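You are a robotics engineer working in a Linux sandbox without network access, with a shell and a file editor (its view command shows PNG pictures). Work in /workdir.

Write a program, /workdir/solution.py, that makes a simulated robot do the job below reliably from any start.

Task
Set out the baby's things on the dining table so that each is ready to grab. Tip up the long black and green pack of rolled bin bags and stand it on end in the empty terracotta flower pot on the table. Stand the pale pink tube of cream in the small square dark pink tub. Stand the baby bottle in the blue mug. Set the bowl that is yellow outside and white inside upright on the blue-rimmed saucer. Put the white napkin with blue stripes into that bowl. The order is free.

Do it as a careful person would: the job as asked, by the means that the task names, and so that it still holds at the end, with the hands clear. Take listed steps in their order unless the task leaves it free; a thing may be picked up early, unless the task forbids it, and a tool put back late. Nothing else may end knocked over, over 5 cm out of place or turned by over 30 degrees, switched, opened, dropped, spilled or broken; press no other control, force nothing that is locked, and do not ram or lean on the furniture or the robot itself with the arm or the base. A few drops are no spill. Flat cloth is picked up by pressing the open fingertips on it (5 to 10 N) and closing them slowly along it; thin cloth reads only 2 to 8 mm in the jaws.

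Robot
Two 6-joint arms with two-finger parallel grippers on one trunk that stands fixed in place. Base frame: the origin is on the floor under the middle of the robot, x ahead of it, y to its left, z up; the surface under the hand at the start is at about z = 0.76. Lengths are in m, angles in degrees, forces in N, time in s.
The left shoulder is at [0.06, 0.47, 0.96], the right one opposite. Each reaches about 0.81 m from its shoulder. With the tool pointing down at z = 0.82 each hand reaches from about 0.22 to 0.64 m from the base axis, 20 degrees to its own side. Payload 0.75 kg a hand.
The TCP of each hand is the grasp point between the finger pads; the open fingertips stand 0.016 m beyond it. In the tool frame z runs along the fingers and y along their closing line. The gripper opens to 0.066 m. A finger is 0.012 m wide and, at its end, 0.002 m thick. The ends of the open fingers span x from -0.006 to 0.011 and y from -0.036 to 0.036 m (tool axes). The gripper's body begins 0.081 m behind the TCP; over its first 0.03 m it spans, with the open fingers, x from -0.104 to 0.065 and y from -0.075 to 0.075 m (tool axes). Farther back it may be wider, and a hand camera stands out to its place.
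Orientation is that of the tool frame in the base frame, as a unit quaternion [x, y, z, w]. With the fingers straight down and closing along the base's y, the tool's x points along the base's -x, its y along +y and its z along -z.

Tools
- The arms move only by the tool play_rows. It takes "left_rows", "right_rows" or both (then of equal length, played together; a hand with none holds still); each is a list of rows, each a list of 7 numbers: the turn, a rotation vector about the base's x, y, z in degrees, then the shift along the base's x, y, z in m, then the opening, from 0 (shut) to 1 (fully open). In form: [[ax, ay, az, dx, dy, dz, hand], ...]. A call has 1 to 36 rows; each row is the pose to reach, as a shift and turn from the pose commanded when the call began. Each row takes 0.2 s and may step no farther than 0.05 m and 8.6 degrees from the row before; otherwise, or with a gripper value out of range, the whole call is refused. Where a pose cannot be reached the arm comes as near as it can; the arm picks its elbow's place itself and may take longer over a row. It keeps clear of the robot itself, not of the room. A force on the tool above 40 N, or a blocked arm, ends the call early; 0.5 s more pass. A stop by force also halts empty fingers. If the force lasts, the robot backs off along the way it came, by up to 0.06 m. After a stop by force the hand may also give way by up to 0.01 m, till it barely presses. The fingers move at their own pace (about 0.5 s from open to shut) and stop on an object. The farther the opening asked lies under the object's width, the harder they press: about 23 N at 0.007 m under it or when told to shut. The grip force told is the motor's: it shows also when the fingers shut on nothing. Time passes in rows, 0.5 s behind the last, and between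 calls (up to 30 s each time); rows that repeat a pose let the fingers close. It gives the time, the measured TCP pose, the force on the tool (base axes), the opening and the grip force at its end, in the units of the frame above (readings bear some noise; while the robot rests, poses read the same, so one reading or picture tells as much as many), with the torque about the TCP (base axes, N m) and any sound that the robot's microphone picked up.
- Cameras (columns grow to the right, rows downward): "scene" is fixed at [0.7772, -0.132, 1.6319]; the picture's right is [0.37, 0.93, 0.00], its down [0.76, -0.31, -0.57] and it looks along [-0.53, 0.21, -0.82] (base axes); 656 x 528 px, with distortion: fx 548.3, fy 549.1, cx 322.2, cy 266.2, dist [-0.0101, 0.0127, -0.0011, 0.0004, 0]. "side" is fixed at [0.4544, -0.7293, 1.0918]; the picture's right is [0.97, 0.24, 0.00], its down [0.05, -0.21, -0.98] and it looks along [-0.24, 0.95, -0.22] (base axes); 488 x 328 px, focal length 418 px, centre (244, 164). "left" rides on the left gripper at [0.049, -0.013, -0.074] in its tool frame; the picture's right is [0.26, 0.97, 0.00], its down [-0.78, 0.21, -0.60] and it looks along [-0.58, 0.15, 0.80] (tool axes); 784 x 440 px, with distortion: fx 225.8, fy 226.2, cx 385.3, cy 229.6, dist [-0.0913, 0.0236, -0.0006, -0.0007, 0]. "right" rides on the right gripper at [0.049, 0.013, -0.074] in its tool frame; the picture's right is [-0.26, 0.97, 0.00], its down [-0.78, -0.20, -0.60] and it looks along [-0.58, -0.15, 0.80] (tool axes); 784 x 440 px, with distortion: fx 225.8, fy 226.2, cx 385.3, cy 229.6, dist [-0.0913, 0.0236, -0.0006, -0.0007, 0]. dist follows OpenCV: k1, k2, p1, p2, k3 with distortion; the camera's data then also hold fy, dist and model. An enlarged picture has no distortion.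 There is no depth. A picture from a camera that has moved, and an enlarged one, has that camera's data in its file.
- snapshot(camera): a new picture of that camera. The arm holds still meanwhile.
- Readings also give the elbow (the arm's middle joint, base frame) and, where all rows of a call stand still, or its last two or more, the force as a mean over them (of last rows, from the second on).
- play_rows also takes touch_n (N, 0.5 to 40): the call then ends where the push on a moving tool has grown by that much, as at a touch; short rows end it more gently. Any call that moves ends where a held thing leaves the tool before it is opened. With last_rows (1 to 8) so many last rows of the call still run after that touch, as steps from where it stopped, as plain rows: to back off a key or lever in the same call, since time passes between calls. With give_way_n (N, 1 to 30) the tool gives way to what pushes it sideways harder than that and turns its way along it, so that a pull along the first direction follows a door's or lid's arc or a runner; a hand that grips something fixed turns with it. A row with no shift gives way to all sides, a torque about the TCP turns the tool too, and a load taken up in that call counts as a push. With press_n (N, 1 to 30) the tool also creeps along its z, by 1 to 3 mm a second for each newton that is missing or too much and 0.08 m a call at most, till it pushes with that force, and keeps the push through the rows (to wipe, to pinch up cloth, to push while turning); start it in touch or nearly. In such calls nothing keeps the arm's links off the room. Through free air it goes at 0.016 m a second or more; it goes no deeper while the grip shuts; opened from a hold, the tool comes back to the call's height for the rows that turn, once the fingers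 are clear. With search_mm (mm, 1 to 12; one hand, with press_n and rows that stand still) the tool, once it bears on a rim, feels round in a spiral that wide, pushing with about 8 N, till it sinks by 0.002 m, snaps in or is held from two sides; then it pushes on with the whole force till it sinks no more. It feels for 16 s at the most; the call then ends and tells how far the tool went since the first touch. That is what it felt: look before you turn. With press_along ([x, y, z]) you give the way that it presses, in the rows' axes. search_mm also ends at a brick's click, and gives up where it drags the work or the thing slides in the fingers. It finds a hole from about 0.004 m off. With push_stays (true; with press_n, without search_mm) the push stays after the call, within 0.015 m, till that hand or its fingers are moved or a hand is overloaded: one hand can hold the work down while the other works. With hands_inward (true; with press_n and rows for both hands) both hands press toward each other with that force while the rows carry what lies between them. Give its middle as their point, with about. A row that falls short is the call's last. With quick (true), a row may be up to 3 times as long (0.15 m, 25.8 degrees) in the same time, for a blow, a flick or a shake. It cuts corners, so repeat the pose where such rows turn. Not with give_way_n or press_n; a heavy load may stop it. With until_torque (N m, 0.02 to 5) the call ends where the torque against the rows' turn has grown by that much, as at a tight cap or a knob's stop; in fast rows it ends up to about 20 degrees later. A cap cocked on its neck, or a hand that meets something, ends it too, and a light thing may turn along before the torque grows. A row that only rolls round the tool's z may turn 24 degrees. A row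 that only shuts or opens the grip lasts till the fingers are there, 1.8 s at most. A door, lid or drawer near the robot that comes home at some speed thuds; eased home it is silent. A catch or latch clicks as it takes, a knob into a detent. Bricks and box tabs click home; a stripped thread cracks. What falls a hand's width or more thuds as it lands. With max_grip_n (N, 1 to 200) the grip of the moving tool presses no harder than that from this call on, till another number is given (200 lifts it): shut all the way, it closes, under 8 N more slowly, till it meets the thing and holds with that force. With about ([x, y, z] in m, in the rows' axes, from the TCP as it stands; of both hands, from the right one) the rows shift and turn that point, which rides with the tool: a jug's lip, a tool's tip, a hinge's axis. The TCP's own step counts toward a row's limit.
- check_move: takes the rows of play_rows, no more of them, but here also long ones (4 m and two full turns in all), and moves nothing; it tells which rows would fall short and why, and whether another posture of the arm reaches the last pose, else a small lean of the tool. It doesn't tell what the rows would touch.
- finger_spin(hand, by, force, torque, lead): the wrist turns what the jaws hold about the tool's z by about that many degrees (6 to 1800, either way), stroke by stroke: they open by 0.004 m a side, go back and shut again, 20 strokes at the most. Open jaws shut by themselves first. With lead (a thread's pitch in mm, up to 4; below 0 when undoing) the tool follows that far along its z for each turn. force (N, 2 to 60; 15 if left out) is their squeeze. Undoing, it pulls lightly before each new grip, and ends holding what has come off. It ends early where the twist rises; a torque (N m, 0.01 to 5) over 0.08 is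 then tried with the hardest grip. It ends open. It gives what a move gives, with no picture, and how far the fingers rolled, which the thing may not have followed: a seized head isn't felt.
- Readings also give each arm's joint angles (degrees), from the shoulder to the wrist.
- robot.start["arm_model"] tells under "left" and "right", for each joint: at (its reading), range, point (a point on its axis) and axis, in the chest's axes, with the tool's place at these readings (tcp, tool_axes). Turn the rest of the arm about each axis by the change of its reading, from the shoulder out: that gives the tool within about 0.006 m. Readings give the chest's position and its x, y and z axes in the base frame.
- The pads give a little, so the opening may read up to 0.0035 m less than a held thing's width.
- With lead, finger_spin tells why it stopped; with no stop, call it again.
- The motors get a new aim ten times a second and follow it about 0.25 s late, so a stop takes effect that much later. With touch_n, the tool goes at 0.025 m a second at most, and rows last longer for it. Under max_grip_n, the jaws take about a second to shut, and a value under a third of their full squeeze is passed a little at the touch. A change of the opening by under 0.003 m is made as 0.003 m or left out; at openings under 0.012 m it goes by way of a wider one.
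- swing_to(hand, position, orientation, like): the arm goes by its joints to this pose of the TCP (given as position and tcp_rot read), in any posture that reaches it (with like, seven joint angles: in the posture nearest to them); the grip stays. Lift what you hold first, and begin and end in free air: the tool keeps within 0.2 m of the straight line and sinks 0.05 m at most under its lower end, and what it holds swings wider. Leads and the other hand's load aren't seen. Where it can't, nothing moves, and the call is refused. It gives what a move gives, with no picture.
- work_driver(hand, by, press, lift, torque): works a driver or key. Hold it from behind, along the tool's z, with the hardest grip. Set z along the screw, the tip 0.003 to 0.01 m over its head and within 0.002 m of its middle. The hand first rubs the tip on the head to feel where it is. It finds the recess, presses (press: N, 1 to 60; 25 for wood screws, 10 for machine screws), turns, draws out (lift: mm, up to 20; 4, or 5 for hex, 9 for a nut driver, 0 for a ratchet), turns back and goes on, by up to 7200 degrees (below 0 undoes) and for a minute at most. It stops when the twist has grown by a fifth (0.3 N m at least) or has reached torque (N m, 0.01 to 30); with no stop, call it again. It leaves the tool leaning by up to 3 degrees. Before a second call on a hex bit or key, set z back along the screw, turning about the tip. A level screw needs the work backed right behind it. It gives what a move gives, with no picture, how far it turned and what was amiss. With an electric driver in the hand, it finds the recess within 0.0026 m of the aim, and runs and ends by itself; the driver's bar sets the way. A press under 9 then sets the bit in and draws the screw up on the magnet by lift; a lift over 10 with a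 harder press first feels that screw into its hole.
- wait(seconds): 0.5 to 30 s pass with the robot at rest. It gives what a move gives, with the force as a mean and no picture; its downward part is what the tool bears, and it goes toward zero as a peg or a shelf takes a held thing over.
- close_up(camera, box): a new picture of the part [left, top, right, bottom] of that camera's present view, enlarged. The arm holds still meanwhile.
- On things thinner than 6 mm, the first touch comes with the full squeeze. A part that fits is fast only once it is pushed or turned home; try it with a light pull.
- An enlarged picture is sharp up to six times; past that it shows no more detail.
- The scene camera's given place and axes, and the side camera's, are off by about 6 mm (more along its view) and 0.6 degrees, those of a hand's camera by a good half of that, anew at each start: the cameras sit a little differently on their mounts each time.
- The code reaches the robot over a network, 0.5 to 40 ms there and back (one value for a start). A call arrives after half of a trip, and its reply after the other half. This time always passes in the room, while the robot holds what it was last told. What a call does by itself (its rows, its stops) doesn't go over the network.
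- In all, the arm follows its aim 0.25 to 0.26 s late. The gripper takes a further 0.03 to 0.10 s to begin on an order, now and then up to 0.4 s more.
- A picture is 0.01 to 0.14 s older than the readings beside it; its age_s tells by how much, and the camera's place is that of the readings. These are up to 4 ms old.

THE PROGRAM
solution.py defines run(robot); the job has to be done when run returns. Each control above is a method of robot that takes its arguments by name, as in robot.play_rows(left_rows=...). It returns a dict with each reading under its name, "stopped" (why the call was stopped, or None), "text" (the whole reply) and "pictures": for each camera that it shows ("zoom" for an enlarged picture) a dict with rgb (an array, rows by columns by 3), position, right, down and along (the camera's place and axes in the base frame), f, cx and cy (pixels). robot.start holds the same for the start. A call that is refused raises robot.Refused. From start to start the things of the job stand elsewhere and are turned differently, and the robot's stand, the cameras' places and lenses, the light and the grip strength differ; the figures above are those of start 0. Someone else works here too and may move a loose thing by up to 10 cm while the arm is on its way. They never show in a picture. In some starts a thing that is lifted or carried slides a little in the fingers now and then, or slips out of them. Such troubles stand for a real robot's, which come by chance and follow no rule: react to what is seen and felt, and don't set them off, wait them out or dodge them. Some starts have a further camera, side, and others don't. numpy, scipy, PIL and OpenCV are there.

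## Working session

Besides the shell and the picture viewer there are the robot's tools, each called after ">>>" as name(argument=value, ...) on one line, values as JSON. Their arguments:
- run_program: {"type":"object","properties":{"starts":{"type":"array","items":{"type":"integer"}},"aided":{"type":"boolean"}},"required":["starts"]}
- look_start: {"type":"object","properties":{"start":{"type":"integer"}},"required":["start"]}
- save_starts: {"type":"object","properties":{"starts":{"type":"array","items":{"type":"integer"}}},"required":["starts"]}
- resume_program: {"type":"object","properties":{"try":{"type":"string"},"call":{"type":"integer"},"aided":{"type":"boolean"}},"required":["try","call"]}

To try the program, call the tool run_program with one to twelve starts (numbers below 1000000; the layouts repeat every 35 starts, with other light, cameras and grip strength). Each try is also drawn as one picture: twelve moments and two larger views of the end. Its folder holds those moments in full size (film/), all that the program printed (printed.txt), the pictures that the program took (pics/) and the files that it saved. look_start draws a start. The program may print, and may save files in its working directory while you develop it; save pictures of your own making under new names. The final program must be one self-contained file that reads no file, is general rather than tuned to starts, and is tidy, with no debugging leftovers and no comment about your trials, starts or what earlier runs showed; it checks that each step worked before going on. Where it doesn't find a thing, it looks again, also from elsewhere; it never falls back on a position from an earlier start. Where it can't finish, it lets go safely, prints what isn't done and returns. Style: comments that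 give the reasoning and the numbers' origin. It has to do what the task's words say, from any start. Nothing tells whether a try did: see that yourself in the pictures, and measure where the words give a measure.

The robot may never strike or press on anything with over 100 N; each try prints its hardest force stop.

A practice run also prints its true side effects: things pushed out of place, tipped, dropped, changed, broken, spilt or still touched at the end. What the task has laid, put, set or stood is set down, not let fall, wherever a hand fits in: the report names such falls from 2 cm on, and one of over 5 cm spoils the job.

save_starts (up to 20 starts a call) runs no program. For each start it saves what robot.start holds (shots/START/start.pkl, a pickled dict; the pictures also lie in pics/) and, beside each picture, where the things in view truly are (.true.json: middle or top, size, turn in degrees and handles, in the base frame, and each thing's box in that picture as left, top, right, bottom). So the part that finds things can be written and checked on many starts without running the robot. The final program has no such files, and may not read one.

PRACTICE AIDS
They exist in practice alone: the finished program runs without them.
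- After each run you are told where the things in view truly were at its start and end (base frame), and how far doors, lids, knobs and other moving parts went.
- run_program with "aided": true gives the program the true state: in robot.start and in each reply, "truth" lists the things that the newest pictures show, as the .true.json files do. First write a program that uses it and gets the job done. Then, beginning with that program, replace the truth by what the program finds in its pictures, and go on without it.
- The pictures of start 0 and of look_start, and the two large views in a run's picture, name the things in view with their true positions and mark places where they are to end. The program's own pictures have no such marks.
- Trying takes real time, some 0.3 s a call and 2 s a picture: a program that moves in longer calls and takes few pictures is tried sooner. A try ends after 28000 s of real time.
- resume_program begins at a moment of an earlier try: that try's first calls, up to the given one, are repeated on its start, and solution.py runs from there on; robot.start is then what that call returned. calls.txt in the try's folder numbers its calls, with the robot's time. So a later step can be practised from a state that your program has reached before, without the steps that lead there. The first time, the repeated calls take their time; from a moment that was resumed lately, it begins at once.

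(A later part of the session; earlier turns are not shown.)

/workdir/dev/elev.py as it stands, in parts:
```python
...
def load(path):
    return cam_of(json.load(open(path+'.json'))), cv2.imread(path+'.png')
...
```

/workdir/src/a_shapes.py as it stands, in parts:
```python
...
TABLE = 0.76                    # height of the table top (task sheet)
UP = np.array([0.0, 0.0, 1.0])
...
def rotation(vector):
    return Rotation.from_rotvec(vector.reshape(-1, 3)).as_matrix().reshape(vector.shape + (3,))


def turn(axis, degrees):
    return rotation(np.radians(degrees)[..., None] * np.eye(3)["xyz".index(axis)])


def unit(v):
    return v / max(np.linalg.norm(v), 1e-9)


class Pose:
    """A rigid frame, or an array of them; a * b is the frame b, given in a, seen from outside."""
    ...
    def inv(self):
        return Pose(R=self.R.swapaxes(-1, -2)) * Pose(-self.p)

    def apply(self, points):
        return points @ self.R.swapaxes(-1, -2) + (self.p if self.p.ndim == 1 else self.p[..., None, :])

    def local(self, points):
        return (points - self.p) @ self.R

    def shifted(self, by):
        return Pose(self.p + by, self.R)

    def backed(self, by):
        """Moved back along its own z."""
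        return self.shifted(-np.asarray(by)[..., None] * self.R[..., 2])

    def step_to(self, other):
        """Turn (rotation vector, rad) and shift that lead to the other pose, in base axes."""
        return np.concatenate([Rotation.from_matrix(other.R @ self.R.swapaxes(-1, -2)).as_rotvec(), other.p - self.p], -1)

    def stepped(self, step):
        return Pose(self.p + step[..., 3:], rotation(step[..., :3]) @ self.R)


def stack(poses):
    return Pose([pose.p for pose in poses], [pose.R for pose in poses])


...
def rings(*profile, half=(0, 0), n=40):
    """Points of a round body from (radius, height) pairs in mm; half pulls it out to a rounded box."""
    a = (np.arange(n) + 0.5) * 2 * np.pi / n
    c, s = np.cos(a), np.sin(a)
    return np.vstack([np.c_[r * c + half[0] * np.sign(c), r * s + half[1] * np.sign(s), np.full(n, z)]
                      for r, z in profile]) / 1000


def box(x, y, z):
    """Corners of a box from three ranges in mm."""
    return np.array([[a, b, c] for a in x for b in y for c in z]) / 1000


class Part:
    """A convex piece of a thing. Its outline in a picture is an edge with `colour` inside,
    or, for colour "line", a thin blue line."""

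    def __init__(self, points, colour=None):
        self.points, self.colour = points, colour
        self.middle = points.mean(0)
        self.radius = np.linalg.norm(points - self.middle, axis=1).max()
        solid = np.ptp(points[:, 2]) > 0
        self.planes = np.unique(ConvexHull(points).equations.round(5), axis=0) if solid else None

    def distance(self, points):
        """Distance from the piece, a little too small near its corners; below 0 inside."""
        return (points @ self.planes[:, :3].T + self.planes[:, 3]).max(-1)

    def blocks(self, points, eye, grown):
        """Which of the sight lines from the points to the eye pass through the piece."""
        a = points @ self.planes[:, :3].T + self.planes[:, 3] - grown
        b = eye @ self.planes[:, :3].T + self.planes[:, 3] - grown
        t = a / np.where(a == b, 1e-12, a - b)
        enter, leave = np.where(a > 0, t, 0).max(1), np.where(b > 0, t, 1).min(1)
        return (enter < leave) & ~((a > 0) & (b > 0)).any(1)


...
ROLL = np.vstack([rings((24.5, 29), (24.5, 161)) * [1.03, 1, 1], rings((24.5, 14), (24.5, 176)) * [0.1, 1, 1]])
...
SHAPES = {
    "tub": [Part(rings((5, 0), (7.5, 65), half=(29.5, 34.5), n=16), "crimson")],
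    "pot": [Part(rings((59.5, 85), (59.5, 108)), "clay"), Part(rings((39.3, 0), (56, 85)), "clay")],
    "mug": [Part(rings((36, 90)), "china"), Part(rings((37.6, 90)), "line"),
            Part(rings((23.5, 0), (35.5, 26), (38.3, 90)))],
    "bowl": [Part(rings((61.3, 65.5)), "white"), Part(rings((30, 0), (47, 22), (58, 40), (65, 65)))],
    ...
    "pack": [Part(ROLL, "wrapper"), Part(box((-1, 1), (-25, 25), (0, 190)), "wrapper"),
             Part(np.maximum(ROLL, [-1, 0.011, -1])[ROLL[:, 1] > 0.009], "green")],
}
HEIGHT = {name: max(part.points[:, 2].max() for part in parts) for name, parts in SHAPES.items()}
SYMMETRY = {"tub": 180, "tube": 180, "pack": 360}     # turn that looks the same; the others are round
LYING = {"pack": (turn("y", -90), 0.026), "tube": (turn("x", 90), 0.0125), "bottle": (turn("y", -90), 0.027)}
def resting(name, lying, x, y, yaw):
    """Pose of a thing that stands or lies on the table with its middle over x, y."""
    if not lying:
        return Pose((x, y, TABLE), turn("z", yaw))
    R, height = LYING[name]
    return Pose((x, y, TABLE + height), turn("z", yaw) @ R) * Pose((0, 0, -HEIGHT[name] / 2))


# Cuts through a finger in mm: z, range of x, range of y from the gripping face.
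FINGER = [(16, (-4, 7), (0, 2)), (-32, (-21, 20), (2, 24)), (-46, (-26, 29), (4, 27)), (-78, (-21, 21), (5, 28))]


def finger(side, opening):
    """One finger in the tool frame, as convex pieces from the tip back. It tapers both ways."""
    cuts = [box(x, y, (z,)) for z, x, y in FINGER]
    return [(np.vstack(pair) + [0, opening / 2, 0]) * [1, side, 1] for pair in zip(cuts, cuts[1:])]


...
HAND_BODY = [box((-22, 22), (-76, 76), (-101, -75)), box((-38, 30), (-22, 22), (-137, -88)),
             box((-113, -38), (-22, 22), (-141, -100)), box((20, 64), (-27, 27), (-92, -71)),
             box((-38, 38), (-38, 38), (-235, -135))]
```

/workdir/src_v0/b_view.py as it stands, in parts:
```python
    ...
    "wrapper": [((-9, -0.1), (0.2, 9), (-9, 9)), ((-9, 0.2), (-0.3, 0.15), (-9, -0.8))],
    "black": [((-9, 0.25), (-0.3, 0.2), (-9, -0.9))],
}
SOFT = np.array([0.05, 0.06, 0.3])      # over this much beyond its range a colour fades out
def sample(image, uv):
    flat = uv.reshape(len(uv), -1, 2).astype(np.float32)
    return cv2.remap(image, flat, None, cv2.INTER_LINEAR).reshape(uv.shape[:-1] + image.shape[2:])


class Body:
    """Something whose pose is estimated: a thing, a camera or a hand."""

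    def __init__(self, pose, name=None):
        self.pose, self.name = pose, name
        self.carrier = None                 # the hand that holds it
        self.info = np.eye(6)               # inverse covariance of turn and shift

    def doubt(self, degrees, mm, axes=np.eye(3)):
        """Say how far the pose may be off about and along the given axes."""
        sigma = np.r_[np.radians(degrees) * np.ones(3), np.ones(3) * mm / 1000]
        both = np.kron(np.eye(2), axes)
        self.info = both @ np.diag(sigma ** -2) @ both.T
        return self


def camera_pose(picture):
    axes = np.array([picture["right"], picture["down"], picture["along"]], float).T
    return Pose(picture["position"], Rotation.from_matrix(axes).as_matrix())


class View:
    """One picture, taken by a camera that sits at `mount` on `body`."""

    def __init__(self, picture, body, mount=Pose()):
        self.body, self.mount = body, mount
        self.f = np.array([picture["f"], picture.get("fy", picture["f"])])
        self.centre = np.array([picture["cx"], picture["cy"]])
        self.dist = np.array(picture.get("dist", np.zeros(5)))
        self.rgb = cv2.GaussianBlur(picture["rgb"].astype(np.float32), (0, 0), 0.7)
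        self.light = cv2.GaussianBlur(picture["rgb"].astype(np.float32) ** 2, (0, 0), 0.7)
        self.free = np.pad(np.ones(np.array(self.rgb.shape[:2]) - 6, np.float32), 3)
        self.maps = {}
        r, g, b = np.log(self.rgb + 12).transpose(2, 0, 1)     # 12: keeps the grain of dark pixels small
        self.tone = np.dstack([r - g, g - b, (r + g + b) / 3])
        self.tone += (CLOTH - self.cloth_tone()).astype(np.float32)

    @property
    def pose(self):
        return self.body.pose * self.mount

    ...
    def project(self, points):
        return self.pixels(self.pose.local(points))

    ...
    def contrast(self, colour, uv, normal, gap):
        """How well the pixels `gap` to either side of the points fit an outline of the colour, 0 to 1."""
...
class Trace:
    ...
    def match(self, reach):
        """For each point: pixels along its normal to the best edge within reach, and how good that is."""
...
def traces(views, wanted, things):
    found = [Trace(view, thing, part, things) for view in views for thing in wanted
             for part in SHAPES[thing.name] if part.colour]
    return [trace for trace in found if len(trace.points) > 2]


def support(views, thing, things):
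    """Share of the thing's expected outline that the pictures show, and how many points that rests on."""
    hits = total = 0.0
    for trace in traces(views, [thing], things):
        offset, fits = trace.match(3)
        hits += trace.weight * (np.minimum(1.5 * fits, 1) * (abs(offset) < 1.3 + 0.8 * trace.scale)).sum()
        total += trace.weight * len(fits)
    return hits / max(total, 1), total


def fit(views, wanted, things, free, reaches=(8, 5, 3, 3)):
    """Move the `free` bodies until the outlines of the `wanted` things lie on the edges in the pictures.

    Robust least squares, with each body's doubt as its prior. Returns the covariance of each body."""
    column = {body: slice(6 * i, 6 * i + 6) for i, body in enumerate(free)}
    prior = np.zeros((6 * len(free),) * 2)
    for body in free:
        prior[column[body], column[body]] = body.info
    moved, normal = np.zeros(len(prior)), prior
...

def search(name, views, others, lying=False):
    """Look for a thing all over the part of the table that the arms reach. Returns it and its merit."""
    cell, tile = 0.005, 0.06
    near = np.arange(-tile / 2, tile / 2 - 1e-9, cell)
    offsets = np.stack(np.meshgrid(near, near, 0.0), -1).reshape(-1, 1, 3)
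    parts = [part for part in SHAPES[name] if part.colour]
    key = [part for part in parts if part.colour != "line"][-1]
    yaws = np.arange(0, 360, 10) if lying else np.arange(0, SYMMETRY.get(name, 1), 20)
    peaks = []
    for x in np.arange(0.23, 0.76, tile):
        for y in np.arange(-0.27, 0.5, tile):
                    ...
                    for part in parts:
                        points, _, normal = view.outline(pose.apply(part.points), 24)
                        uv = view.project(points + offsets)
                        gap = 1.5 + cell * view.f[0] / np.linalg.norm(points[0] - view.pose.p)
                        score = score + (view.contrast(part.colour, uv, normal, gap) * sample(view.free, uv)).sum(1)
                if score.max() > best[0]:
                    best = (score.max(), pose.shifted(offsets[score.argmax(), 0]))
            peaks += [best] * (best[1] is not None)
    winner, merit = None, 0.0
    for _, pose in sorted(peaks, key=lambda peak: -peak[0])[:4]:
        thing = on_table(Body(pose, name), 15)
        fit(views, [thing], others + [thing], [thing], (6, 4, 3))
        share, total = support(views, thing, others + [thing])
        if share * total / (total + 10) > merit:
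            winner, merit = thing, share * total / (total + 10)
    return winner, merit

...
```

```bash
cd /workdir; python3 - <<'E'
s=open('/workdir/src/a_shapes.py').read()
s=s.replace('''class Part:
''','''def skin(points, spacing):
    """Points all over the surface of a convex set, about `spacing` apart."""
    shares = np.random.default_rng(0).dirichlet([0.3] * 3, 200)
    dense = (shares @ points[ConvexHull(points).simplices]).reshape(-1, 3)
    return np.vstack([points, dense[np.unique(np.round(dense / spacing), axis=0, return_index=True)[1]]])


class Part:
''')
s=s.replace('''[ROLL[:, 1] > 0.009], "green")],
}''','''[ROLL[:, 1] > 0.009], "green")],
    "tissue box": [Part(box((-110, 110), (-62, 62), (0, 68)), "blue"), Part(box((-95, 95), (-35, 35), (68, 85)))],
}''')
s=s.replace('SYMMETRY = {"tub": 180, "tube": 180, "pack": 360}     # turn','SYMMETRY = {"tub": 180, "tube": 180, "tissue box": 180, "pack": 360}     # turn')
s=s.replace('''def finger(side, opening):
    """One finger in the tool frame, as convex pieces from the tip back. It tapers both ways."""
    cuts = [box(x, y, (z,)) for z, x, y in FINGER]
    return [(np.vstack(pair) + [0, opening / 2, 0]) * [1, side, 1] for pair in zip(cuts, cuts[1:])]
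''','''FINGER_END = [(16, (-1.3, 8.5), (0.1, 2.7)), (-20, (-15.5, 15.3), (4.3, 20)), (-46, (-27, 29), (2, 28))]


def fingers(width, cuts=FINGER):
    """Both fingers in the tool frame, as convex pieces from the tip back. They taper both ways."""
    cuts = [box(x, y, (z,)) for z, x, y in cuts]
    return [(np.vstack(pair) + [0, width / 2, 0]) * [1, side, 1] for pair in zip(cuts, cuts[1:]) for side in (-1, 1)]
''').replace('(5, 28))]\n\n\nFINGER_END','(5, 28))]\nFINGER_END')
s+='''FOREARM = box((-38, 38), (-38, 38), (0, 290))
UPPER_ARM = box((-35, 85), (-50, 50), (0, 330))
BASE_PLATE = box((-200, 181), (-600, 600), (700, 835))     # the black plate that the arms stand on
'''
open('/workdir/src/a_shapes.py','w').write(s)

s=open('/workdir/src/b_view.py').read()
s=s.replace('''    "black": [((-9, 0.25), (-0.3, 0.2), (-9, -0.9))],
''','''    "black": [((-9, 0.25), (-0.3, 0.2), (-9, -0.75))],
    "blue": [((-9, -0.3), (-9, -0.45), (-9, 9))],
''')
old=s[s.index('class Body:'):s.index('def camera_pose')]
new='''class Body:
    """Something whose pose is estimated: a thing or a camera. It may ride on a carrier (a hand, a pot)."""

    def __init__(self, pose, name=None):
        self.name, self.carrier, self.place = name, None, pose

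    @property
    def pose(self):
        return self.carrier.pose * self.place if self.carrier else self.place

    def hand_to(self, carrier):
        self.carrier, self.place = carrier, carrier.pose.inv() * self.pose if carrier else self.pose

    def basis(self):
        """Turn and shift, in base axes, for each of the six numbers that correct the pose."""
        return np.kron(np.eye(2), self.pose.R)

    def correct(self, step):
        self.place = self.place * Pose(step[3:], rotation(step[:3]))

    def spread(self, degrees, mm):
        """Covariance of those six numbers, for a doubt about and along the base's axes."""
        sigma = np.r_[np.radians(degrees) * np.ones(3), np.ones(3) * mm / 1000]
        return self.basis().T @ np.diag(sigma ** 2) @ self.basis()

    def sliding(self, mm):
        """The same for a thing that rests on the table: it can only slide and turn."""
        return self.spread(np.array([0.02, 0.02, mm if self.name in SYMMETRY else 0.02]), np.array([mm, mm, 0.05]))


class Doubt:
    """Joint covariance of the poses of some bodies."""

    def __init__(self, spreads):
        self.columns, self.matrix = {}, np.zeros((0, 0))
        for body, spread in spreads.items():
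            self.reset(body, spread)

    def reset(self, body, spread):
        if body not in self.columns:
            self.columns[body] = slice(len(self.matrix), len(self.matrix) + 6)
            self.matrix = np.pad(self.matrix, (0, 6))
        self.matrix[self.columns[body]] = self.matrix[:, self.columns[body]] = 0
        self.widen(body, spread)

    def widen(self, body, spread):
        self.matrix[self.columns[body], self.columns[body]] += spread


'''
s=s.replace(old,new)
old=s[s.index('def fit('):s.index('def search(')]
new='''def fit(views, wanted, things, doubt, reaches=(8, 5, 3, 3), guesses=None):
    """Correct the bodies in `doubt` until the outlines of the `wanted` things lie on the edges in the pictures.

    Robust least squares with the doubt as its prior; the doubt shrinks by what the pictures tell."""
    prior = normal = np.linalg.inv(doubt.matrix)
    moved = np.zeros(len(prior))
    for body, step in (guesses or {}).items():
        body.correct(step)
        moved[doubt.columns[body]] = step
    for reach in reaches:
        rows, offsets, weights, widths = [], [], [], []
        for trace in traces(views, wanted, things):
            offset, fits = trace.match(reach)
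            slope = np.stack([((trace.view.project(trace.points + 1e-4 * e) - trace.uv) * trace.normal).sum(1)
                              for e in np.eye(3)], 1) / 1e-4
            row = np.zeros((len(offset), len(prior)))
            for body, sign in ((trace.thing, 1), (trace.thing.carrier, 1), (trace.view.body, -1)):
                if body in doubt.columns:
                    lever = trace.points - body.pose.p
                    row[:, doubt.columns[body]] += sign * np.c_[np.cross(lever, slope), slope] @ body.basis()
            sigma = np.hypot(0.7, 0.7 * trace.scale)        # grain of the picture, and 0.7 mm of the shapes
            rows.append(row)
            offsets.append(offset)
            weights.append(fits * trace.weight / sigma ** 2)
            widths.append(np.full(len(offset), max(sigma, reach / 4)))
        if not rows:
            break
        J, offset, weight, width = (np.concatenate(v) for v in (rows, offsets, weights, widths))
        step = np.zeros(len(prior))
        for widen in (3, 2, 1.5, 1, 1, 1):
            w = weight / (1 + ((offset - J @ step) / (widen * 1.5 * width)) ** 2) ** 2
            normal = J.T @ (w[:, None] * J) + prior
            step = np.linalg.solve(normal, J.T @ (w * offset) - prior @ moved)
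        moved += step
        for body, column in doubt.columns.items():
            body.correct(step[column])
    doubt.matrix = np.linalg.inv(normal)


'''
s=s.replace(old,new)
s=s.replace('''def support(views, thing, things):
    """Share of the thing's expected outline that the pictures show, and how many points that rests on."""''','''def support(views, thing, things):
    """Share of the thing's expected outline that the pictures show, and on how many points that rests."""''')
old=s[s.index('    winner, merit = None, 0.0'):]
new='''    return best_of(name, [pose for _, pose in sorted(peaks, key=lambda peak: -peak[0])[:4]], views, others,
                   lambda thing: thing.sliding(15))


def merit(views, thing, things):
    """The support, marked down where little of the thing can be seen."""
    share, total = support(views, thing, things)
    return share * total / (total + 10)


def best_of(name, poses, views, others, spread):
    """Fit the thing from each of the poses; returns the best pose and its merit."""
    best = (None, 0.0)
    for pose in poses:
        thing = Body(pose, name)
        fit(views, [thing], others + [thing], Doubt({thing: spread(thing)}), (6, 4, 3))
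        best = max(best, (thing.pose, merit(views, thing, others + [thing])), key=lambda pair: pair[1])
    return best


def aim(view, things):
    """First guess for a camera that is far off: the correction that turns it, by up to 9 degrees
    about each axis, so that the outlines fit best."""
    found, pose = traces([view], things, things), view.body.pose
    best = np.zeros(3)
    for degrees, gap in ((np.arange(-9, 9.1, 1.5), 5), (np.arange(-1.5, 1.6, 0.5), 2.5)):
        turns = best + np.radians(np.stack(np.meshgrid(degrees, degrees, degrees[::2]), -1).reshape(-1, 3)) @ pose.R.T
        score = -0.05 * (np.degrees(turns) ** 2).sum(1)
        for trace in found:
            uv = view.project(Pose(pose.p, rotation(-turns)).apply(trace.points - pose.p))
            score += trace.weight * (view.contrast(trace.colour, uv, trace.normal, gap) * sample(view.free, uv)).sum(1)
        best = turns[score.argmax()]
    return np.linalg.solve(view.body.basis(), np.r_[best, 0, 0, 0])
'''
s=s.replace(old,new)
s=s.replace('Returns it and its merit."""\n    cell','Returns its pose and merit."""\n    cell')
open('/workdir/src/b_view.py','w').write(s)
E
cat > src/c_arm.py <<'E'


# --------------------------------------------------------------------- arms

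# The arm as robot.start["arm_model"] describes it: waist, shoulder, elbow and a three-axis wrist.
SHOULDER = {"left": np.array([0.06, 0.47, 0.96]), "right": np.array([0.06, -0.47, 0.96])}
TO_ELBOW, TO_WRIST, TO_TCP = np.array([0.06, 0, 0.3]), 0.3, 0.2
STRETCH = 0.592                 # wrist from shoulder; the arm is straight at 0.606
WIDEST = 0.066                  # full opening of the gripper
# Joint ranges in degrees, less a margin; the wrist also stays bent, away from its singular posture.
LIMITS = np.radians([(-100, 100), (-60, 64), (25, 165), (-150, 150), (14, 118), (-165, 165)]).T
# A joint starts to move only once its command leads it by this much (measured, in degrees).
FRICTION = np.radians([0.2, 0.9, 0.6, 0.1, 0.35, 0.2]) * 0.8
DOWN = np.diag([-1.0, 1.0, -1.0])       # fingers straight down, closing along y


class Trouble(Exception):
    """A step did not work out; the thing in hand is taken up again from a new look."""


def links(q, side):
    """Frames of the upper arm, the forearm and the tool for joint angles (..., 6)."""
    a = np.moveaxis(np.degrees(q), -1, 0)
    upper = Pose(SHOULDER[side], turn("z", a[0]) @ turn("y", a[1]))
    fore = upper * Pose(TO_ELBOW, turn("y", a[2])) * Pose(R=turn("z", a[3]))
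    return upper, fore, fore * Pose(TO_WRIST * UP, turn("y", a[4]) @ turn("z", a[5])) * Pose(TO_TCP * UP)


def joints(pose, side):
    """Joint angles for a tool pose, elbow up. Beyond its reach the arm comes out straight."""
    x, y, z = np.moveaxis(pose.backed(TO_TCP).p - SHOULDER[side], -1, 0)
    upper, crook = np.linalg.norm(TO_ELBOW), np.arctan2(TO_ELBOW[0], TO_ELBOW[2])
    bend = np.arccos(np.clip((x * x + y * y + z * z - upper ** 2 - TO_WRIST ** 2) / (2 * upper * TO_WRIST), -1, 1))
    waist, elbow = np.arctan2(y, x), bend + crook
    shoulder = np.arctan2(np.hypot(x, y), z) - np.arctan2(TO_WRIST * np.sin(bend), upper + TO_WRIST * np.cos(bend)) - crook
    M = turn("y", -np.degrees(shoulder + elbow)) @ turn("z", -np.degrees(waist)) @ pose.R
    return np.stack([waist, shoulder, elbow, np.arctan2(M[..., 1, 2], M[..., 0, 2]),
                     np.arccos(np.clip(M[..., 2, 2], -1, 1)), np.arctan2(M[..., 2, 1], -M[..., 2, 0])], -1)


def joint_margin(q):
    return np.minimum(q - LIMITS[0], LIMITS[1] - q).min(-1)


def straight(start, end, count=8):
    return start.stepped(np.linspace(0, 1, count)[:, None] * start.step_to(end))


class Arm(Body):
    """One arm. The hand truly lies up to 6 degrees from where it is read; that is carried as an
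    offset on each joint, which the pictures of the hand's camera keep correcting."""

    def __init__(self, robot, side):
        super().__init__(None, side)
        self.robot, self.offset, self.lead = robot, np.zeros(6), np.zeros(6)
        self.opening, self.travelled = 1.0, np.zeros(6)
        self.read(robot.start)
        self.mount = self.pose.inv() * camera_pose(robot.start["pictures"][side])

    def read(self, reply):
        turned = Rotation.from_quat(reply[self.name + "_tcp_rot"]).as_matrix()
        self.q = joints(Pose(reply[self.name + "_position"], turned), self.name)
        self.width = reply[self.name + "_gripper_width"]
        self.correct(0)

    def correct(self, step):
        self.offset = self.offset + step
        self.place = links(self.q + self.offset, self.name)[2]

    def basis(self):
        return self.pose.step_to(links(self.q + self.offset + 1e-5 * np.eye(6), self.name)[2]).T / 1e-5

    def pieces(self):
        """The arm as convex point sets in the base frame."""
        upper, fore, tool = links(self.q + self.offset, self.name)
        return [upper.apply(UPPER_ARM), fore.apply(FOREARM)] + [tool.apply(p) for p in fingers(self.width) + HAND_BODY]

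    def play(self, steps, openings, **options):
        rows = np.c_[np.degrees(steps[:, :3]), steps[:, 3:], np.ones(len(steps)) * openings]
        reply = self.robot.play_rows(**{self.name + "_rows": rows.tolist()}, **options)
        before = self.q
        self.read(reply)
        self.travelled += abs(self.q - before)
        self.opening = rows[-1, 6]
        if reply["stopped"] or any("short" in key for key in reply):
            self.lead = np.zeros(6)
            raise Trouble(reply["stopped"] or "the %s arm fell short" % self.name)
        return reply

    def follow(self, path, pace):
        """Move along an array of true tool poses, by about `pace` metres a row."""
        way = joints(path, self.name) - self.offset
        way[0] = self.q
        steps = path[:-1].step_to(path[1:])
        turns = np.maximum(np.linalg.norm(steps[:, :3], axis=1), abs(np.diff(way, axis=0)).max(1))
        run = np.r_[0, np.cumsum(np.maximum(np.linalg.norm(steps[:, 3:], axis=1) / pace, turns / np.radians(5)) + 1e-6)]
        # One more row at each end for a soft start and stop.
        count = int(np.ceil(run[-1])) + 2
        advance = np.cumsum(np.minimum(np.minimum(np.arange(count), np.arange(count)[::-1]) + 0.5, 1.5))
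        wanted = np.stack([np.interp(advance / advance[-1] * run[-1], run, angles) for angles in way.T], 1)
        for part in np.array_split(wanted, -(-count // 36)):
            # Each joint's command leads it in the way it is to go, so that friction leaves no lag.
            start, last, commands = links(self.q + self.lead, self.name)[2], self.q, []
            for q in part:
                self.lead = self.lead + np.clip(np.clip(self.lead + 5 * (q - last), -FRICTION, FRICTION) - self.lead,
                                                -FRICTION, FRICTION)
                commands.append(q + self.lead)
                last = q
            self.play(start.step_to(links(np.array(commands), self.name)[2]), self.opening)

    def miss(self, pose):
        """Distance of the hand from a pose; a turn counts as seen 0.1 m from the TCP."""
        step = self.pose.step_to(pose)
        return np.hypot(0.1 * np.linalg.norm(step[:3]), np.linalg.norm(step[3:]))

    def go(self, pose, pace=0.012, tries=1):
        """Straight move; with more tries, it is repeated until the readings agree to 1.5 mm."""
        for _ in range(tries):
            self.follow(straight(self.pose, pose), pace)
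            if self.miss(pose) < 0.0015:
                break

    def set_width(self, width, rows=3, **options):
        openings = np.linspace(self.opening, width / WIDEST, rows + 1)[1:]
        return self.play(np.zeros((rows + 2, 6)), np.r_[openings, openings[-1], openings[-1]], **options)
E
cat > src/d_plan.py <<'E'


# ----------------------------------------------------------------- planning

# Room to keep free beyond the shapes above: the mug's handle, whichever way it points, and the bottle's neck.
KEEP_OFF = {"mug": [Part(rings((71, 20), (71, 78), n=16))], "bottle": [Part(rings((27, 80), (24, 120), n=16))]}
BODY_SKIN = np.vstack([skin(points, 0.02) for points in HAND_BODY])
FOREARM_SKIN = skin(FOREARM, 0.025)
SKINS = {name: np.vstack([skin(part.points, 0.015) for part in parts if part.planes is not None])
         for name, parts in SHAPES.items()}


def hand_skin(width):
    return np.vstack([BODY_SKIN] + [skin(points, 0.012) for points in fingers(width)])


def unease(clearance):
    """Cost of passing this near to something; places are known to some 3 mm."""
    return 20 * np.exp(-np.maximum(clearance, -0.005) / 0.008) + 100 * (clearance < 0.002)


class Room:
    """Distance to the nearest obstacle, up to FAR, on a grid over the table."""
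    CELL, FAR = 0.004, 0.044
    LOW, SIZE = np.array([0.0, -0.4, 0.75]), np.array([190, 270, 70])

    def __init__(self, things):
        axes = [(low + self.CELL * np.arange(n)).astype(np.float32) for low, n in zip(self.LOW, self.SIZE)]
        x, _, z = np.meshgrid(*axes, indexing="ij", sparse=True)
        edge = BASE_PLATE.max(0)
        plate = np.hypot(np.maximum(x - edge[0], 0), np.maximum(z - edge[2], 0))
        # The table's height is known exactly, so a third of the usual distance will do there.
        self.grid = np.minimum(np.minimum(plate, 3 * (z - TABLE)), self.FAR) * np.ones(self.SIZE, np.float32)
        for thing in things:
            for part in SHAPES[thing.name] + KEEP_OFF.get(thing.name, []):
                if part.planes is not None:
                    corners = thing.pose.apply(part.points)
                    region = tuple(map(slice, self.cell(corners.min(0) - self.FAR), self.cell(corners.max(0) + self.FAR)))
                    points = np.stack(np.meshgrid(*(a[r] for a, r in zip(axes, region)), indexing="ij"), -1)
                    self.grid[region] = np.minimum(self.grid[region], part.distance(thing.pose.local(points)))

    def cell(self, points):
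        return np.clip(((points - self.LOW) / self.CELL + 0.5).astype(int), 0, self.SIZE - 1)

    def clearance(self, poses, points):
        return self.grid[tuple(np.moveaxis(self.cell(poses.apply(points)), -1, 0))].min(-1)

    def cost(self, side, poses, points):
        """Cost of each of an array of tool poses: infinite out of reach, high near obstacles and joint limits."""
        q = joints(poses, side)
        margin = joint_margin(q)
        cost = np.full(len(q), np.inf)
        for some in np.array_split(np.flatnonzero(margin > 0), 1 + len(q) // 500):
            clear = np.minimum(self.clearance(poses[some], points), self.clearance(links(q[some], side)[1], FOREARM_SKIN))
            cost[some] = unease(clear) + 2 * np.exp(-margin[some] / np.radians(6))
        return cost


def grid(*ranges):
    return [values.ravel() for values in np.meshgrid(*ranges)]


def grips(name):
    """Ways to hold a thing, as tool poses in its frame, with the cost of each and the opening to come with."""
    tilts = np.arange(-90, 91, 7.5)
    if name == "bowl":      # the wall 9 mm under the rim, where it leans out by 16 degrees
        around, tilt, roll = grid(np.arange(0, 360, 10), tilts[abs(tilts) < 55], [0, 180])
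        wall = Pose(R=turn("z", around)) * Pose((0, 0.061, 0.056), turn("x", -16))
        return wall * Pose(R=turn("y", tilt) @ DOWN @ turn("z", roll)), (tilt / 25) ** 2, np.full(len(tilt), 0.036)
    if name == "tube":      # near the top; across its thickness there is twice the play
        around, tilt, height = grid(np.arange(0, 360, 90), tilts, [0.092])
        cost, width = 2.0 * (around % 180 > 0), np.where(around % 180 > 0, WIDEST, 0.056)
    elif name == "bottle":  # by the collar
        around, tilt, height = grid(np.arange(0, 360, 15), tilts, [0.124])
        cost, width = 0.0, np.full(len(tilt), WIDEST)
    else:                   # on the full roll, above the pot's rim; nearer the middle it hangs less heavily
        around, tilt, height = grid(np.arange(0, 360, 7.5), tilts, [0.132, 0.142, 0.152])
        cost, width = 40 * (height - 0.132) + (np.sin(np.radians(around)) / 0.3) ** 2, np.full(len(tilt), WIDEST)
    poses = Pose(height[:, None] * UP, turn("z", around) @ turn("y", tilt) @ DOWN)
    own = np.min([part.distance(poses.apply(BODY_SKIN)).min(-1) for part in SHAPES[name][:2]], 0)
    return poses, cost + unease(own) + (tilt / 50) ** 2, width


# For each thing: where it goes, the height of its foot there, and its grip force in N.
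JOBS = {"tube": ("tub", 0.004, 12), "bottle": ("mug", 0.005, 20), "pack": ("pot", 0.007, 23), "bowl": ("saucer", 0.010, 23)}
OTHER_END = Pose(HEIGHT["pack"] * UP, turn("x", 180))      # the pack stands on either end
STAND_OFF = 0.06        # the hand comes and leaves along its fingers by this much
LIFT = 0.03
YAWS = np.arange(0, 360, 10)


def hover_height(name):
    """Height above its seat at which the thing's foot clears the rim by 20 mm."""
    return HEIGHT[JOBS[name][0]] - JOBS[name][1] + 0.02


def seat(name, holder, yaw):
    return holder.pose * Pose(JOBS[name][1] * UP, turn("z", yaw))


def placing_cost(room, side, name, tools, points):
    cost = np.max([room.cost(side, tools.backed(by), points) for by in (0, STAND_OFF / 2, STAND_OFF)], 0)
    return cost + room.cost(side, tools.shifted(hover_height(name) * UP), points)


class Plan:
    """One way to move a thing: the arm, the grip and the opening."""

    def __init__(self, cost, side, grip, width):
        self.cost, self.side, self.grip, self.width = cost, side, grip, width


def plan_move(thing, holder, others, failed=()):
    """The cheapest way to take the thing and to set it into its holder; grips like the `failed` cost more."""
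    name, room, best = thing.name, Room(others), Plan(np.inf, None, None, None)
    holds, own_cost, widths = grips(name)
    for side in SHOULDER:
        for end in [Pose()] + [OTHER_END] * (name == "pack"):
            for width in np.unique(widths):
                points, these = hand_skin(width), np.flatnonzero(widths == width)
                these = these[own_cost[these] < 20]
                tools = thing.pose * end * holds[these]
                cost = own_cost[these] + np.max([room.cost(side, tools.backed(by), points)
                                                 for by in (0, STAND_OFF / 2, STAND_OFF)], 0)
                cost += room.cost(side, tools.shifted(LIFT * UP), points)
                for plan in failed:
                    if plan.side == side:
                        cost += 5 * (abs((end * holds[these]).R - plan.grip.R).max((1, 2)) < 0.2)
                few = np.argsort(cost)[:80]
                few, yaw = grid(few[cost[few] < best.cost], YAWS)
                if not len(few):
                    continue
                placed = seat(name, holder, yaw) * holds[these[few]]
                swing = abs(joints(placed, side) - joints(tools[few], side)).max(1)
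                total = cost[few] + placing_cost(room, side, name, placed, points) + 0.5 * swing
                k = total.argmin()
                if total[k] < best.cost:
                    best = Plan(total[k], side, end * holds[these[few[k]]], width)
    return best


def within_reach(poses, side):
    """The poses, drawn level toward the shoulder as far as the arm's length asks."""
    wrist = poses.backed(TO_TCP).p - SHOULDER[side]
    allowed = np.sqrt(np.maximum(STRETCH ** 2 - wrist[..., 2:] ** 2, 1e-4))
    return poses.shifted(wrist * [1, 1, 0] * np.minimum(allowed / np.linalg.norm(wrist[..., :2], axis=-1, keepdims=True) - 1, 0))


def plan_route(side, start, end, room, points):
    """A path up, across and down: the lowest and shortest that keeps the points (tool frame) clear.

    The hand turns as it would with all joints running evenly, so no joint meets its limit on the way."""
    s = np.linspace(0, 1, 30)[:, None]
    turned = links(joints(start, side) * (1 - s) + joints(end, side) * s, side)[2].R
    aside = np.sin(np.pi * s) * unit(np.cross(UP, end.p - start.p))
    best = (np.inf, None)
    for bulge in (0, 0.05, -0.05, 0.1, -0.1, 0.15, -0.15):
        level = Pose(start.p * (1 - s) + end.p * s + bulge * aside, turned)
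        lowest = level.apply(points)[..., 2:].min(1)
        for floor in TABLE + np.arange(0.025, 0.26, 0.02):
            across = within_reach(level.shifted(np.maximum(floor - lowest, 0) * UP), side)
            path = stack([*straight(start, across[0])[:-1], *across, *straight(across[-1], end)[1:]])
            lengths = np.linalg.norm(np.diff(path.p, axis=0), axis=1)
            cost = np.minimum(room.cost(side, path, points), 1000)[1:]
            jump = abs(np.diff(joints(path, side), axis=0)).max()
            total = (cost * (lengths + 0.002)).sum() / 0.05 + 8 * lengths.sum() + 1000 * (jump > 0.6)
            best = min(best, (total, path), key=lambda pair: pair[0])
    return best
E
cat > dev/P.py <<'E'
import glob
for _f in sorted(glob.glob('/workdir/src/[a-z]_*.py')): exec(compile(open(_f).read(),_f,'exec'))
import pickle,json,time
np.set_printoptions(precision=2,suppress=True,linewidth=200)
NAMES={'roll of bin bags':'pack','flower pot':'pot','hand cream tube':'tube','sponge caddy':'tub','baby bottle':'bottle','tea mug':'mug','breakfast bowl':'bowl','saucer':'saucer','tissue box':'tissue box'}
def truth_things(T):
    out={}
    for t in T:
        if t['name'] in NAMES and 'centre' in t:
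            n=NAMES[t['name']]; x,y=t['centre'][:2]
            if n=='mug': x-=.0143*np.cos(np.radians(t['yaw'])); y-=.0143*np.sin(np.radians(t['yaw']))
            out[n]=Body(resting(n,n=='pack',x,y,t['yaw']+90*(n=='tissue box')),n)
    return out
def start_truth(i):
    T={}
    for c in('left','right','side','scene'): T.update(truth_things(json.load(open(f'shots/{i}/pics/000_{c}.true.json'))['things']))
    return T
def mid(t): return t.pose.apply(np.array([0,0,HEIGHT[t.name]/2]))
def draw(view,things,k=1,match=True):
    im=cv2.resize(np.clip(view.rgb[...,::-1]*(0.5+0.5*view.free[...,None]),0,255).astype(np.uint8),None,fx=k,fy=k,interpolation=cv2.INTER_CUBIC)
    for t in traces([view],things,things):
        off,fits=t.match(3)
        for u,o,f in zip(t.uv,off,fits):
            cv2.circle(im,tuple((((u+.5)*k-.5)*16).astype(int).tolist()),16,(0,255,0) if f>.3 and abs(o)<1.3+.8*t.scale else (0,0,255),-1,cv2.LINE_AA,4)
    return im
E
cat > dev/p1.py <<'E'
import sys; sys.path.insert(0,'dev')
from P import *
def tl(R): return np.degrees(np.arccos(-R[2,2]))
for i in range(35):
    T=start_truth(i); s='%2d'%i; t0=time.time()
    for n in sys.argv[1].split(','):
        h=T[JOBS[n][0]]; p=plan_move(T[n],h,[t for t in T.values() if t is not T[n]])
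        if p.side: 
            tool=T[n].pose*p.grip
            s+=' | %s %s %5.1f tilt %2d w%d'%(n,p.side[0],p.cost,tl(tool.R),p.width*1000)
            if n=='pack': s+=' roll %d h %d'%(np.degrees(np.arcsin(tool.R[2,1])),p.grip.p[2]*1000)
        else: s+=' | %s NONE'%n
        T[n].place=seat(n,h,0)
    print(s,'%.1fs'%(time.time()-t0))
E
python3 dev/p1.py tube,bottle,pack,bowl
```

```text
 0 | tube r   9.4 tilt 15 w56 | bottle r   1.5 tilt  7 w66 | pack l 133.5 tilt 21 w66 roll -14 h 152 | bowl l   1.8 tilt 15 w36 6.3s
 1 | tube l   5.5 tilt 29 w66 | bottle r   1.7 tilt  7 w66 | pack l  28.9 tilt 15 w66 roll 14 h 38 | bowl l   2.2 tilt 15 w36 4.7s
 2 | tube r   4.6 tilt 29 w56 | bottle r   1.9 tilt 15 w66 | pack l  28.8 tilt 15 w66 roll 14 h 38 | bowl l   1.6 tilt 16 w36 3.7s
 3 | tube l   7.6 tilt 29 w56 | bottle r   1.4 tilt  0 w66 | pack l   5.4 tilt 37 w66 roll 0 h 152 | bowl l   2.8 tilt 17 w36 4.0s
 4 | tube l   6.0 tilt 37 w56 | bottle r   1.5 tilt  7 w66 | pack l  13.9 tilt 30 w66 roll 7 h 38 | bowl l   1.5 tilt 15 w36 4.5s
 5 | tube r   5.0 tilt 29 w56 | bottle r   1.6 tilt 15 w66 | pack l 136.6 tilt 26 w66 roll -14 h 152 | bowl l   1.8 tilt 15 w36 5.2s
 6 | tube r   3.7 tilt 29 w56 | bottle r   1.5 tilt  7 w66 | pack r   5.0 tilt 22 w66 roll 0 h 38 | bowl l   2.1 tilt 17 w36 5.2s
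 7 | tube r   4.6 tilt 29 w56 | bottle r   1.6 tilt  7 w66 | pack l  28.5 tilt 15 w66 roll -14 h 152 | bowl l   4.7 tilt 17 w36 5.5s
 8 | tube l   3.4 tilt 30 w56 | bottle r   1.5 tilt  7 w66 | pack l   9.3 tilt 16 w66 roll -7 h 38 | bowl l   3.3 tilt 17 w36 5.7s
 9 | tube l   3.4 tilt 30 w56 | bottle r   1.7 tilt  7 w66 | pack l   4.8 tilt 22 w66 roll 0 h 48 | bowl l   6.8 tilt 33 w36 5.3s
10 | tube l   3.4 tilt 30 w56 | bottle r   1.5 tilt  7 w66 | pack l 133.5 tilt 21 w66 roll -14 h 152 | bowl l   1.9 tilt 15 w36 5.0s
11 | tube l   4.2 tilt 29 w56 | bottle r   1.5 tilt  7 w66 | pack l   9.2 tilt 23 w66 roll 7 h 142 | bowl l   2.0 tilt 15 w36 5.3s
12 | tube l   3.6 tilt 29 w56 | bottle r   1.5 tilt  7 w66 | pack l   5.2 tilt 37 w66 roll 0 h 152 | bowl l   2.8 tilt 17 w36 5.0s
13 | tube l   5.4 tilt 29 w56 | bottle r   1.5 tilt  7 w66 | pack r   4.7 tilt 22 w66 roll 0 h 152 | bowl l   3.3 tilt 17 w36 4.3s
14 | tube l   4.1 tilt 30 w56 | bottle r   1.5 tilt  0 w66 | pack l  11.6 tilt 30 w66 roll -7 h 152 | bowl l   2.8 tilt 15 w36 5.3s
15 | tube l   3.8 tilt 29 w56 | bottle r   1.5 tilt  7 w66 | pack l   8.9 tilt 30 w66 roll 7 h 152 | bowl l   6.2 tilt 17 w36 5.1s
16 | tube r 125.8 tilt 30 w56 | bottle r   1.4 tilt  0 w66 | pack l   5.3 tilt 15 w66 roll 0 h 38 | bowl l  10.9 tilt 40 w36 4.6s
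17 | tube l   6.5 tilt 29 w66 | bottle r   1.8 tilt  7 w66 | pack l 133.4 tilt 21 w66 roll -14 h 152 | bowl l   2.8 tilt 17 w36 4.9s
18 | tube r   4.9 tilt 29 w56 | bottle r   1.7 tilt 14 w66 | pack l 133.8 tilt 21 w66 roll 14 h 38 | bowl l   1.6 tilt 15 w36 5.4s
19 | tube r   4.8 tilt 29 w56 | bottle r   1.6 tilt  7 w66 | pack l 138.8 tilt 10 w66 roll -7 h 38 | bowl l   1.6 tilt 15 w36 5.8s
20 | tube l   3.3 tilt 29 w56 | bottle r   1.7 tilt  7 w66 | pack l   8.2 tilt 16 w66 roll -7 h 152 | bowl l   3.3 tilt 16 w36 5.6s
21 | tube l   7.3 tilt 37 w56 | bottle r   1.4 tilt  0 w66 | pack l  28.8 tilt 15 w66 roll 14 h 38 | bowl l   1.6 tilt 15 w36 5.8s
22 | tube l   6.1 tilt 29 w66 | bottle r   1.5 tilt  7 w66 | pack l   5.2 tilt 14 w66 roll 0 h 152 | bowl l   5.2 tilt 40 w36 5.4s
23 | tube r   5.3 tilt 29 w56 | bottle r   1.7 tilt  7 w66 | pack r   5.0 tilt 22 w66 roll 0 h 152 | bowl l   1.6 tilt 15 w36 5.6s
24 | tube l   5.3 tilt 29 w56 | bottle r   1.6 tilt  7 w66 | pack r   7.5 tilt 22 w66 roll 0 h 38 | bowl l   2.5 tilt 17 w36 5.5s
25 | tube r   4.3 tilt 29 w56 | bottle r   1.9 tilt 14 w66 | pack l   5.2 tilt 14 w66 roll 0 h 152 | bowl l   5.0 tilt 17 w36 5.1s
26 | tube r   7.6 tilt 29 w66 | bottle r   1.5 tilt  7 w66 | pack r   6.3 tilt 22 w66 roll 0 h 38 | bowl l   4.3 tilt 27 w36 6.2s
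27 | tube l   4.8 tilt 29 w56 | bottle r   1.5 tilt  0 w66 | pack l 157.8 tilt 64 w66 roll 59 h 142 | bowl l   2.2 tilt 17 w36 5.9s
28 | tube r   3.7 tilt 29 w56 | bottle r   1.6 tilt  7 w66 | pack r   7.0 tilt 22 w66 roll 0 h 38 | bowl l   2.4 tilt 17 w36 5.8s
29 | tube l   3.5 tilt 29 w56 | bottle r   2.4 tilt 15 w66 | pack l  28.8 tilt 15 w66 roll 14 h 38 | bowl l   1.7 tilt 15 w36 5.7s
30 | tube l   5.7 tilt 22 w56 | bottle r   1.8 tilt 15 w66 | pack l   6.8 tilt 38 w66 roll -7 h 152 | bowl l   1.8 tilt 15 w36 5.9s
31 | tube l   4.3 tilt 30 w56 | bottle r   1.5 tilt  7 w66 | pack l  28.8 tilt 15 w66 roll 14 h 38 | bowl l   2.4 tilt 15 w36 6.3s
32 | tube r   6.1 tilt 30 w66 | bottle r   2.5 tilt 15 w66 | pack l 138.5 tilt 26 w66 roll -15 h 38 | bowl l   4.1 tilt 17 w36 6.0s
33 | tube l   3.6 tilt 29 w56 | bottle r   1.5 tilt  7 w66 | pack l   5.2 tilt 37 w66 roll 0 h 152 | bowl l   1.6 tilt 15 w36 5.7s
34 | tube r   4.0 tilt 29 w56 | bottle r   1.9 tilt 15 w66 | pack l   7.8 tilt 15 w66 roll 0 h 38 | bowl l   1.8 tilt 15 w36 4.6s
```

```bash
cd /workdir; cat > dev/p2.py <<'E'
import sys; sys.path.insert(0,'dev')
from P import *
# exact clearances for the pack near the plate
def plate(P): return np.hypot(np.maximum(P[...,0]-.181,0),np.maximum(P[...,2]-.835,0)).min(-1)
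for i in [0,1,5,10,17,18,19,27,32,4,29]:
    T=start_truth(i); pack=T['pack']; others=[t for t in T.values() if t is not pack]
    room=Room(others)
    out=[]
    for w in(.058,.062,.066):
        pts=hand_skin(w)
        sl=(w-.056)/2
        around,tilt,h,off,back=grid(np.r_[np.arange(-40,41,5),180+np.arange(-40,41,5)],np.arange(30,91,7.5),[.132,.142,.152],[-sl,0,sl],[0,.004,.008,.012])
        ok=np.where(abs(around)<90,1,-1)
        for end in(Pose(),OTHER_END):
            g=Pose(h[:,None]*UP,turn('z',around)@turn('y',tilt*1.0)@DOWN)
            g2=Pose(h[:,None]*UP,turn('z',around)@turn('y',-tilt*1.0)@DOWN)
            g=Pose(g.p,np.where(ok[:,None,None]>0,g.R,g2.R))
            g=g.shifted(off[:,None]*g.R[...,1]).backed(back/np.sin(np.radians(tilt)))
            tools=pack.pose*end*g
            for side in SHOULDER:
                m=joint_margin(joints(tools.backed(.06),side))>0
                idx=np.flatnonzero(m)
                if not len(idx): continue
                c=np.min([room.clearance(tools[idx].backed(b),pts) for b in(0,.03,.06)],0)
                for k in idx[np.argsort(-c)[:30]]:
                    P_=tools[k].apply(pts)
                    out.append((c[idx==k][0],side,w,around[k],90-tilt[k],h[k],off[k],back[k],plate(P_),P_[:,2].min()-TABLE,end is OTHER_END))
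    out.sort(key=lambda o:-o[0])
    print(i,mid(pack)[:2]*1000,mid(T['pot'])[:2]*1000)
    for b in (0,.004,.008,.012):
        o=[o for o in out if o[7]<=b]
        if o: o=o[0]; print('   clear %.1f %s w %d around %d alpha %d h %d off %d back %d plate %.1f table %.1f'%(o[0]*1000,o[1],o[2]*1000,o[3],o[4],o[5]*1000,o[6]*1000,o[7]*1000,o[8]*1000,o[9]*1000),o[10])
E
python3 dev/p2.py
```

```text
0 [229. 160.] [370. 160.]
   clear 6.6 left w 58 around 165 alpha 15 h 152 off 1 back 4 plate 5.4 table 5.7 True
   clear 15.0 left w 58 around 210 alpha 30 h 152 off 1 back 8 plate 13.8 table 4.2 False
   clear 18.0 left w 58 around 30 alpha 22 h 152 off 1 back 12 plate 19.3 table 5.3 False
1 [229. 160.] [341. 191.]
   clear 6.0 right w 58 around 165 alpha 7 h 152 off 1 back 0 plate 5.3 table 1.9 True
   clear 7.0 left w 58 around 165 alpha 7 h 152 off 1 back 4 plate 6.3 table 5.8 True
   clear 7.6 left w 58 around 160 alpha 7 h 152 off -1 back 8 plate 10.7 table 7.9 True
   clear 8.1 left w 58 around 165 alpha 0 h 152 off 1 back 12 plate 10.2 table 13.9 True
5 [229. 110.] [340. 109.]
   clear 0.0 left w 58 around 200 alpha 22 h 132 off 0 back 0 plate 0.0 table 0.1 True
   clear 0.0 left w 58 around 210 alpha 30 h 152 off 1 back 4 plate 0.0 table 0.7 True
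   clear 11.0 left w 58 around 25 alpha 30 h 152 off -1 back 8 plate 9.9 table 4.8 False
   clear 15.0 left w 58 around 25 alpha 30 h 152 off 1 back 12 plate 13.4 table 7.6 False
10 [229. 160.] [370. 160.]
   clear 3.0 left w 62 around 170 alpha 7 h 152 off 2 back 0 plate 1.7 table 3.6 True
   clear 3.0 left w 58 around 165 alpha 15 h 152 off 0 back 4 plate 4.4 table 5.9 True
   clear 15.0 left w 58 around 210 alpha 30 h 152 off 1 back 8 plate 13.8 table 4.2 False
   clear 18.0 left w 58 around 30 alpha 30 h 142 off 1 back 12 plate 18.0 table 5.4 False
17 [229. 110.] [370. 110.]
   clear 7.0 left w 58 around -15 alpha 15 h 152 off -1 back 4 plate 5.5 table 4.9 True
   clear 15.0 left w 58 around 210 alpha 30 h 152 off 1 back 8 plate 13.8 table 4.2 False
   clear 18.0 left w 58 around 30 alpha 22 h 152 off -1 back 12 plate 17.6 table 6.3 False
18 [229. 110.] [348. 131.]
   clear 10.9 left w 58 around -20 alpha 22 h 132 off -1 back 8 plate 9.4 table 6.2 True
   clear 12.1 left w 58 around -25 alpha 15 h 142 off -1 back 12 plate 17.2 table 7.7 True
19 [223.  94.] [376. 171.]
   clear 5.7 left w 58 around 30 alpha 52 h 152 off 1 back 4 plate 5.0 table 0.2 True
   clear 7.0 left w 58 around 30 alpha 52 h 152 off -1 back 8 plate 5.6 table 4.7 True
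   clear 9.0 left w 58 around 155 alpha 0 h 132 off -1 back 12 plate 9.1 table 9.7 False
27 [218. 122.] [372.  96.]
   clear 0.0 left w 58 around 175 alpha 7 h 152 off -1 back 0 plate 0.0 table 7.1 True
   clear 0.0 left w 58 around 175 alpha 7 h 152 off -1 back 0 plate 0.0 table 7.1 True
   clear 7.0 left w 58 around 205 alpha 7 h 142 off -1 back 8 plate 5.7 table 4.9 False
   clear 11.0 left w 58 around 215 alpha 22 h 152 off 0 back 12 plate 9.1 table 4.7 False
32 [221. 173.] [473. 262.]
   clear 4.6 right w 62 around -20 alpha 15 h 142 off -2 back 4 plate 5.3 table 1.2 True
   clear 11.0 left w 58 around -25 alpha 0 h 132 off 1 back 8 plate 9.3 table 6.1 True
   clear 12.0 left w 58 around 155 alpha 7 h 132 off 1 back 12 plate 13.1 table 8.5 True
4 [235. 157.] [359. 153.]
   clear 18.0 left w 62 around 15 alpha 37 h 152 off 0 back 4 plate 17.3 table 4.9 True
   clear 19.1 left w 58 around 15 alpha 37 h 152 off 1 back 8 plate 21.6 table 9.1 True
   clear 22.4 left w 58 around 195 alpha 37 h 152 off 1 back 12 plate 21.0 table 15.2 True
29 [229. 160.] [351. 183.]
   clear 15.0 left w 58 around -25 alpha 15 h 142 off 0 back 8 plate 14.6 table 4.5 True
   clear 15.0 left w 58 around -25 alpha 22 h 132 off 1 back 12 plate 13.9 table 8.4 True
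```

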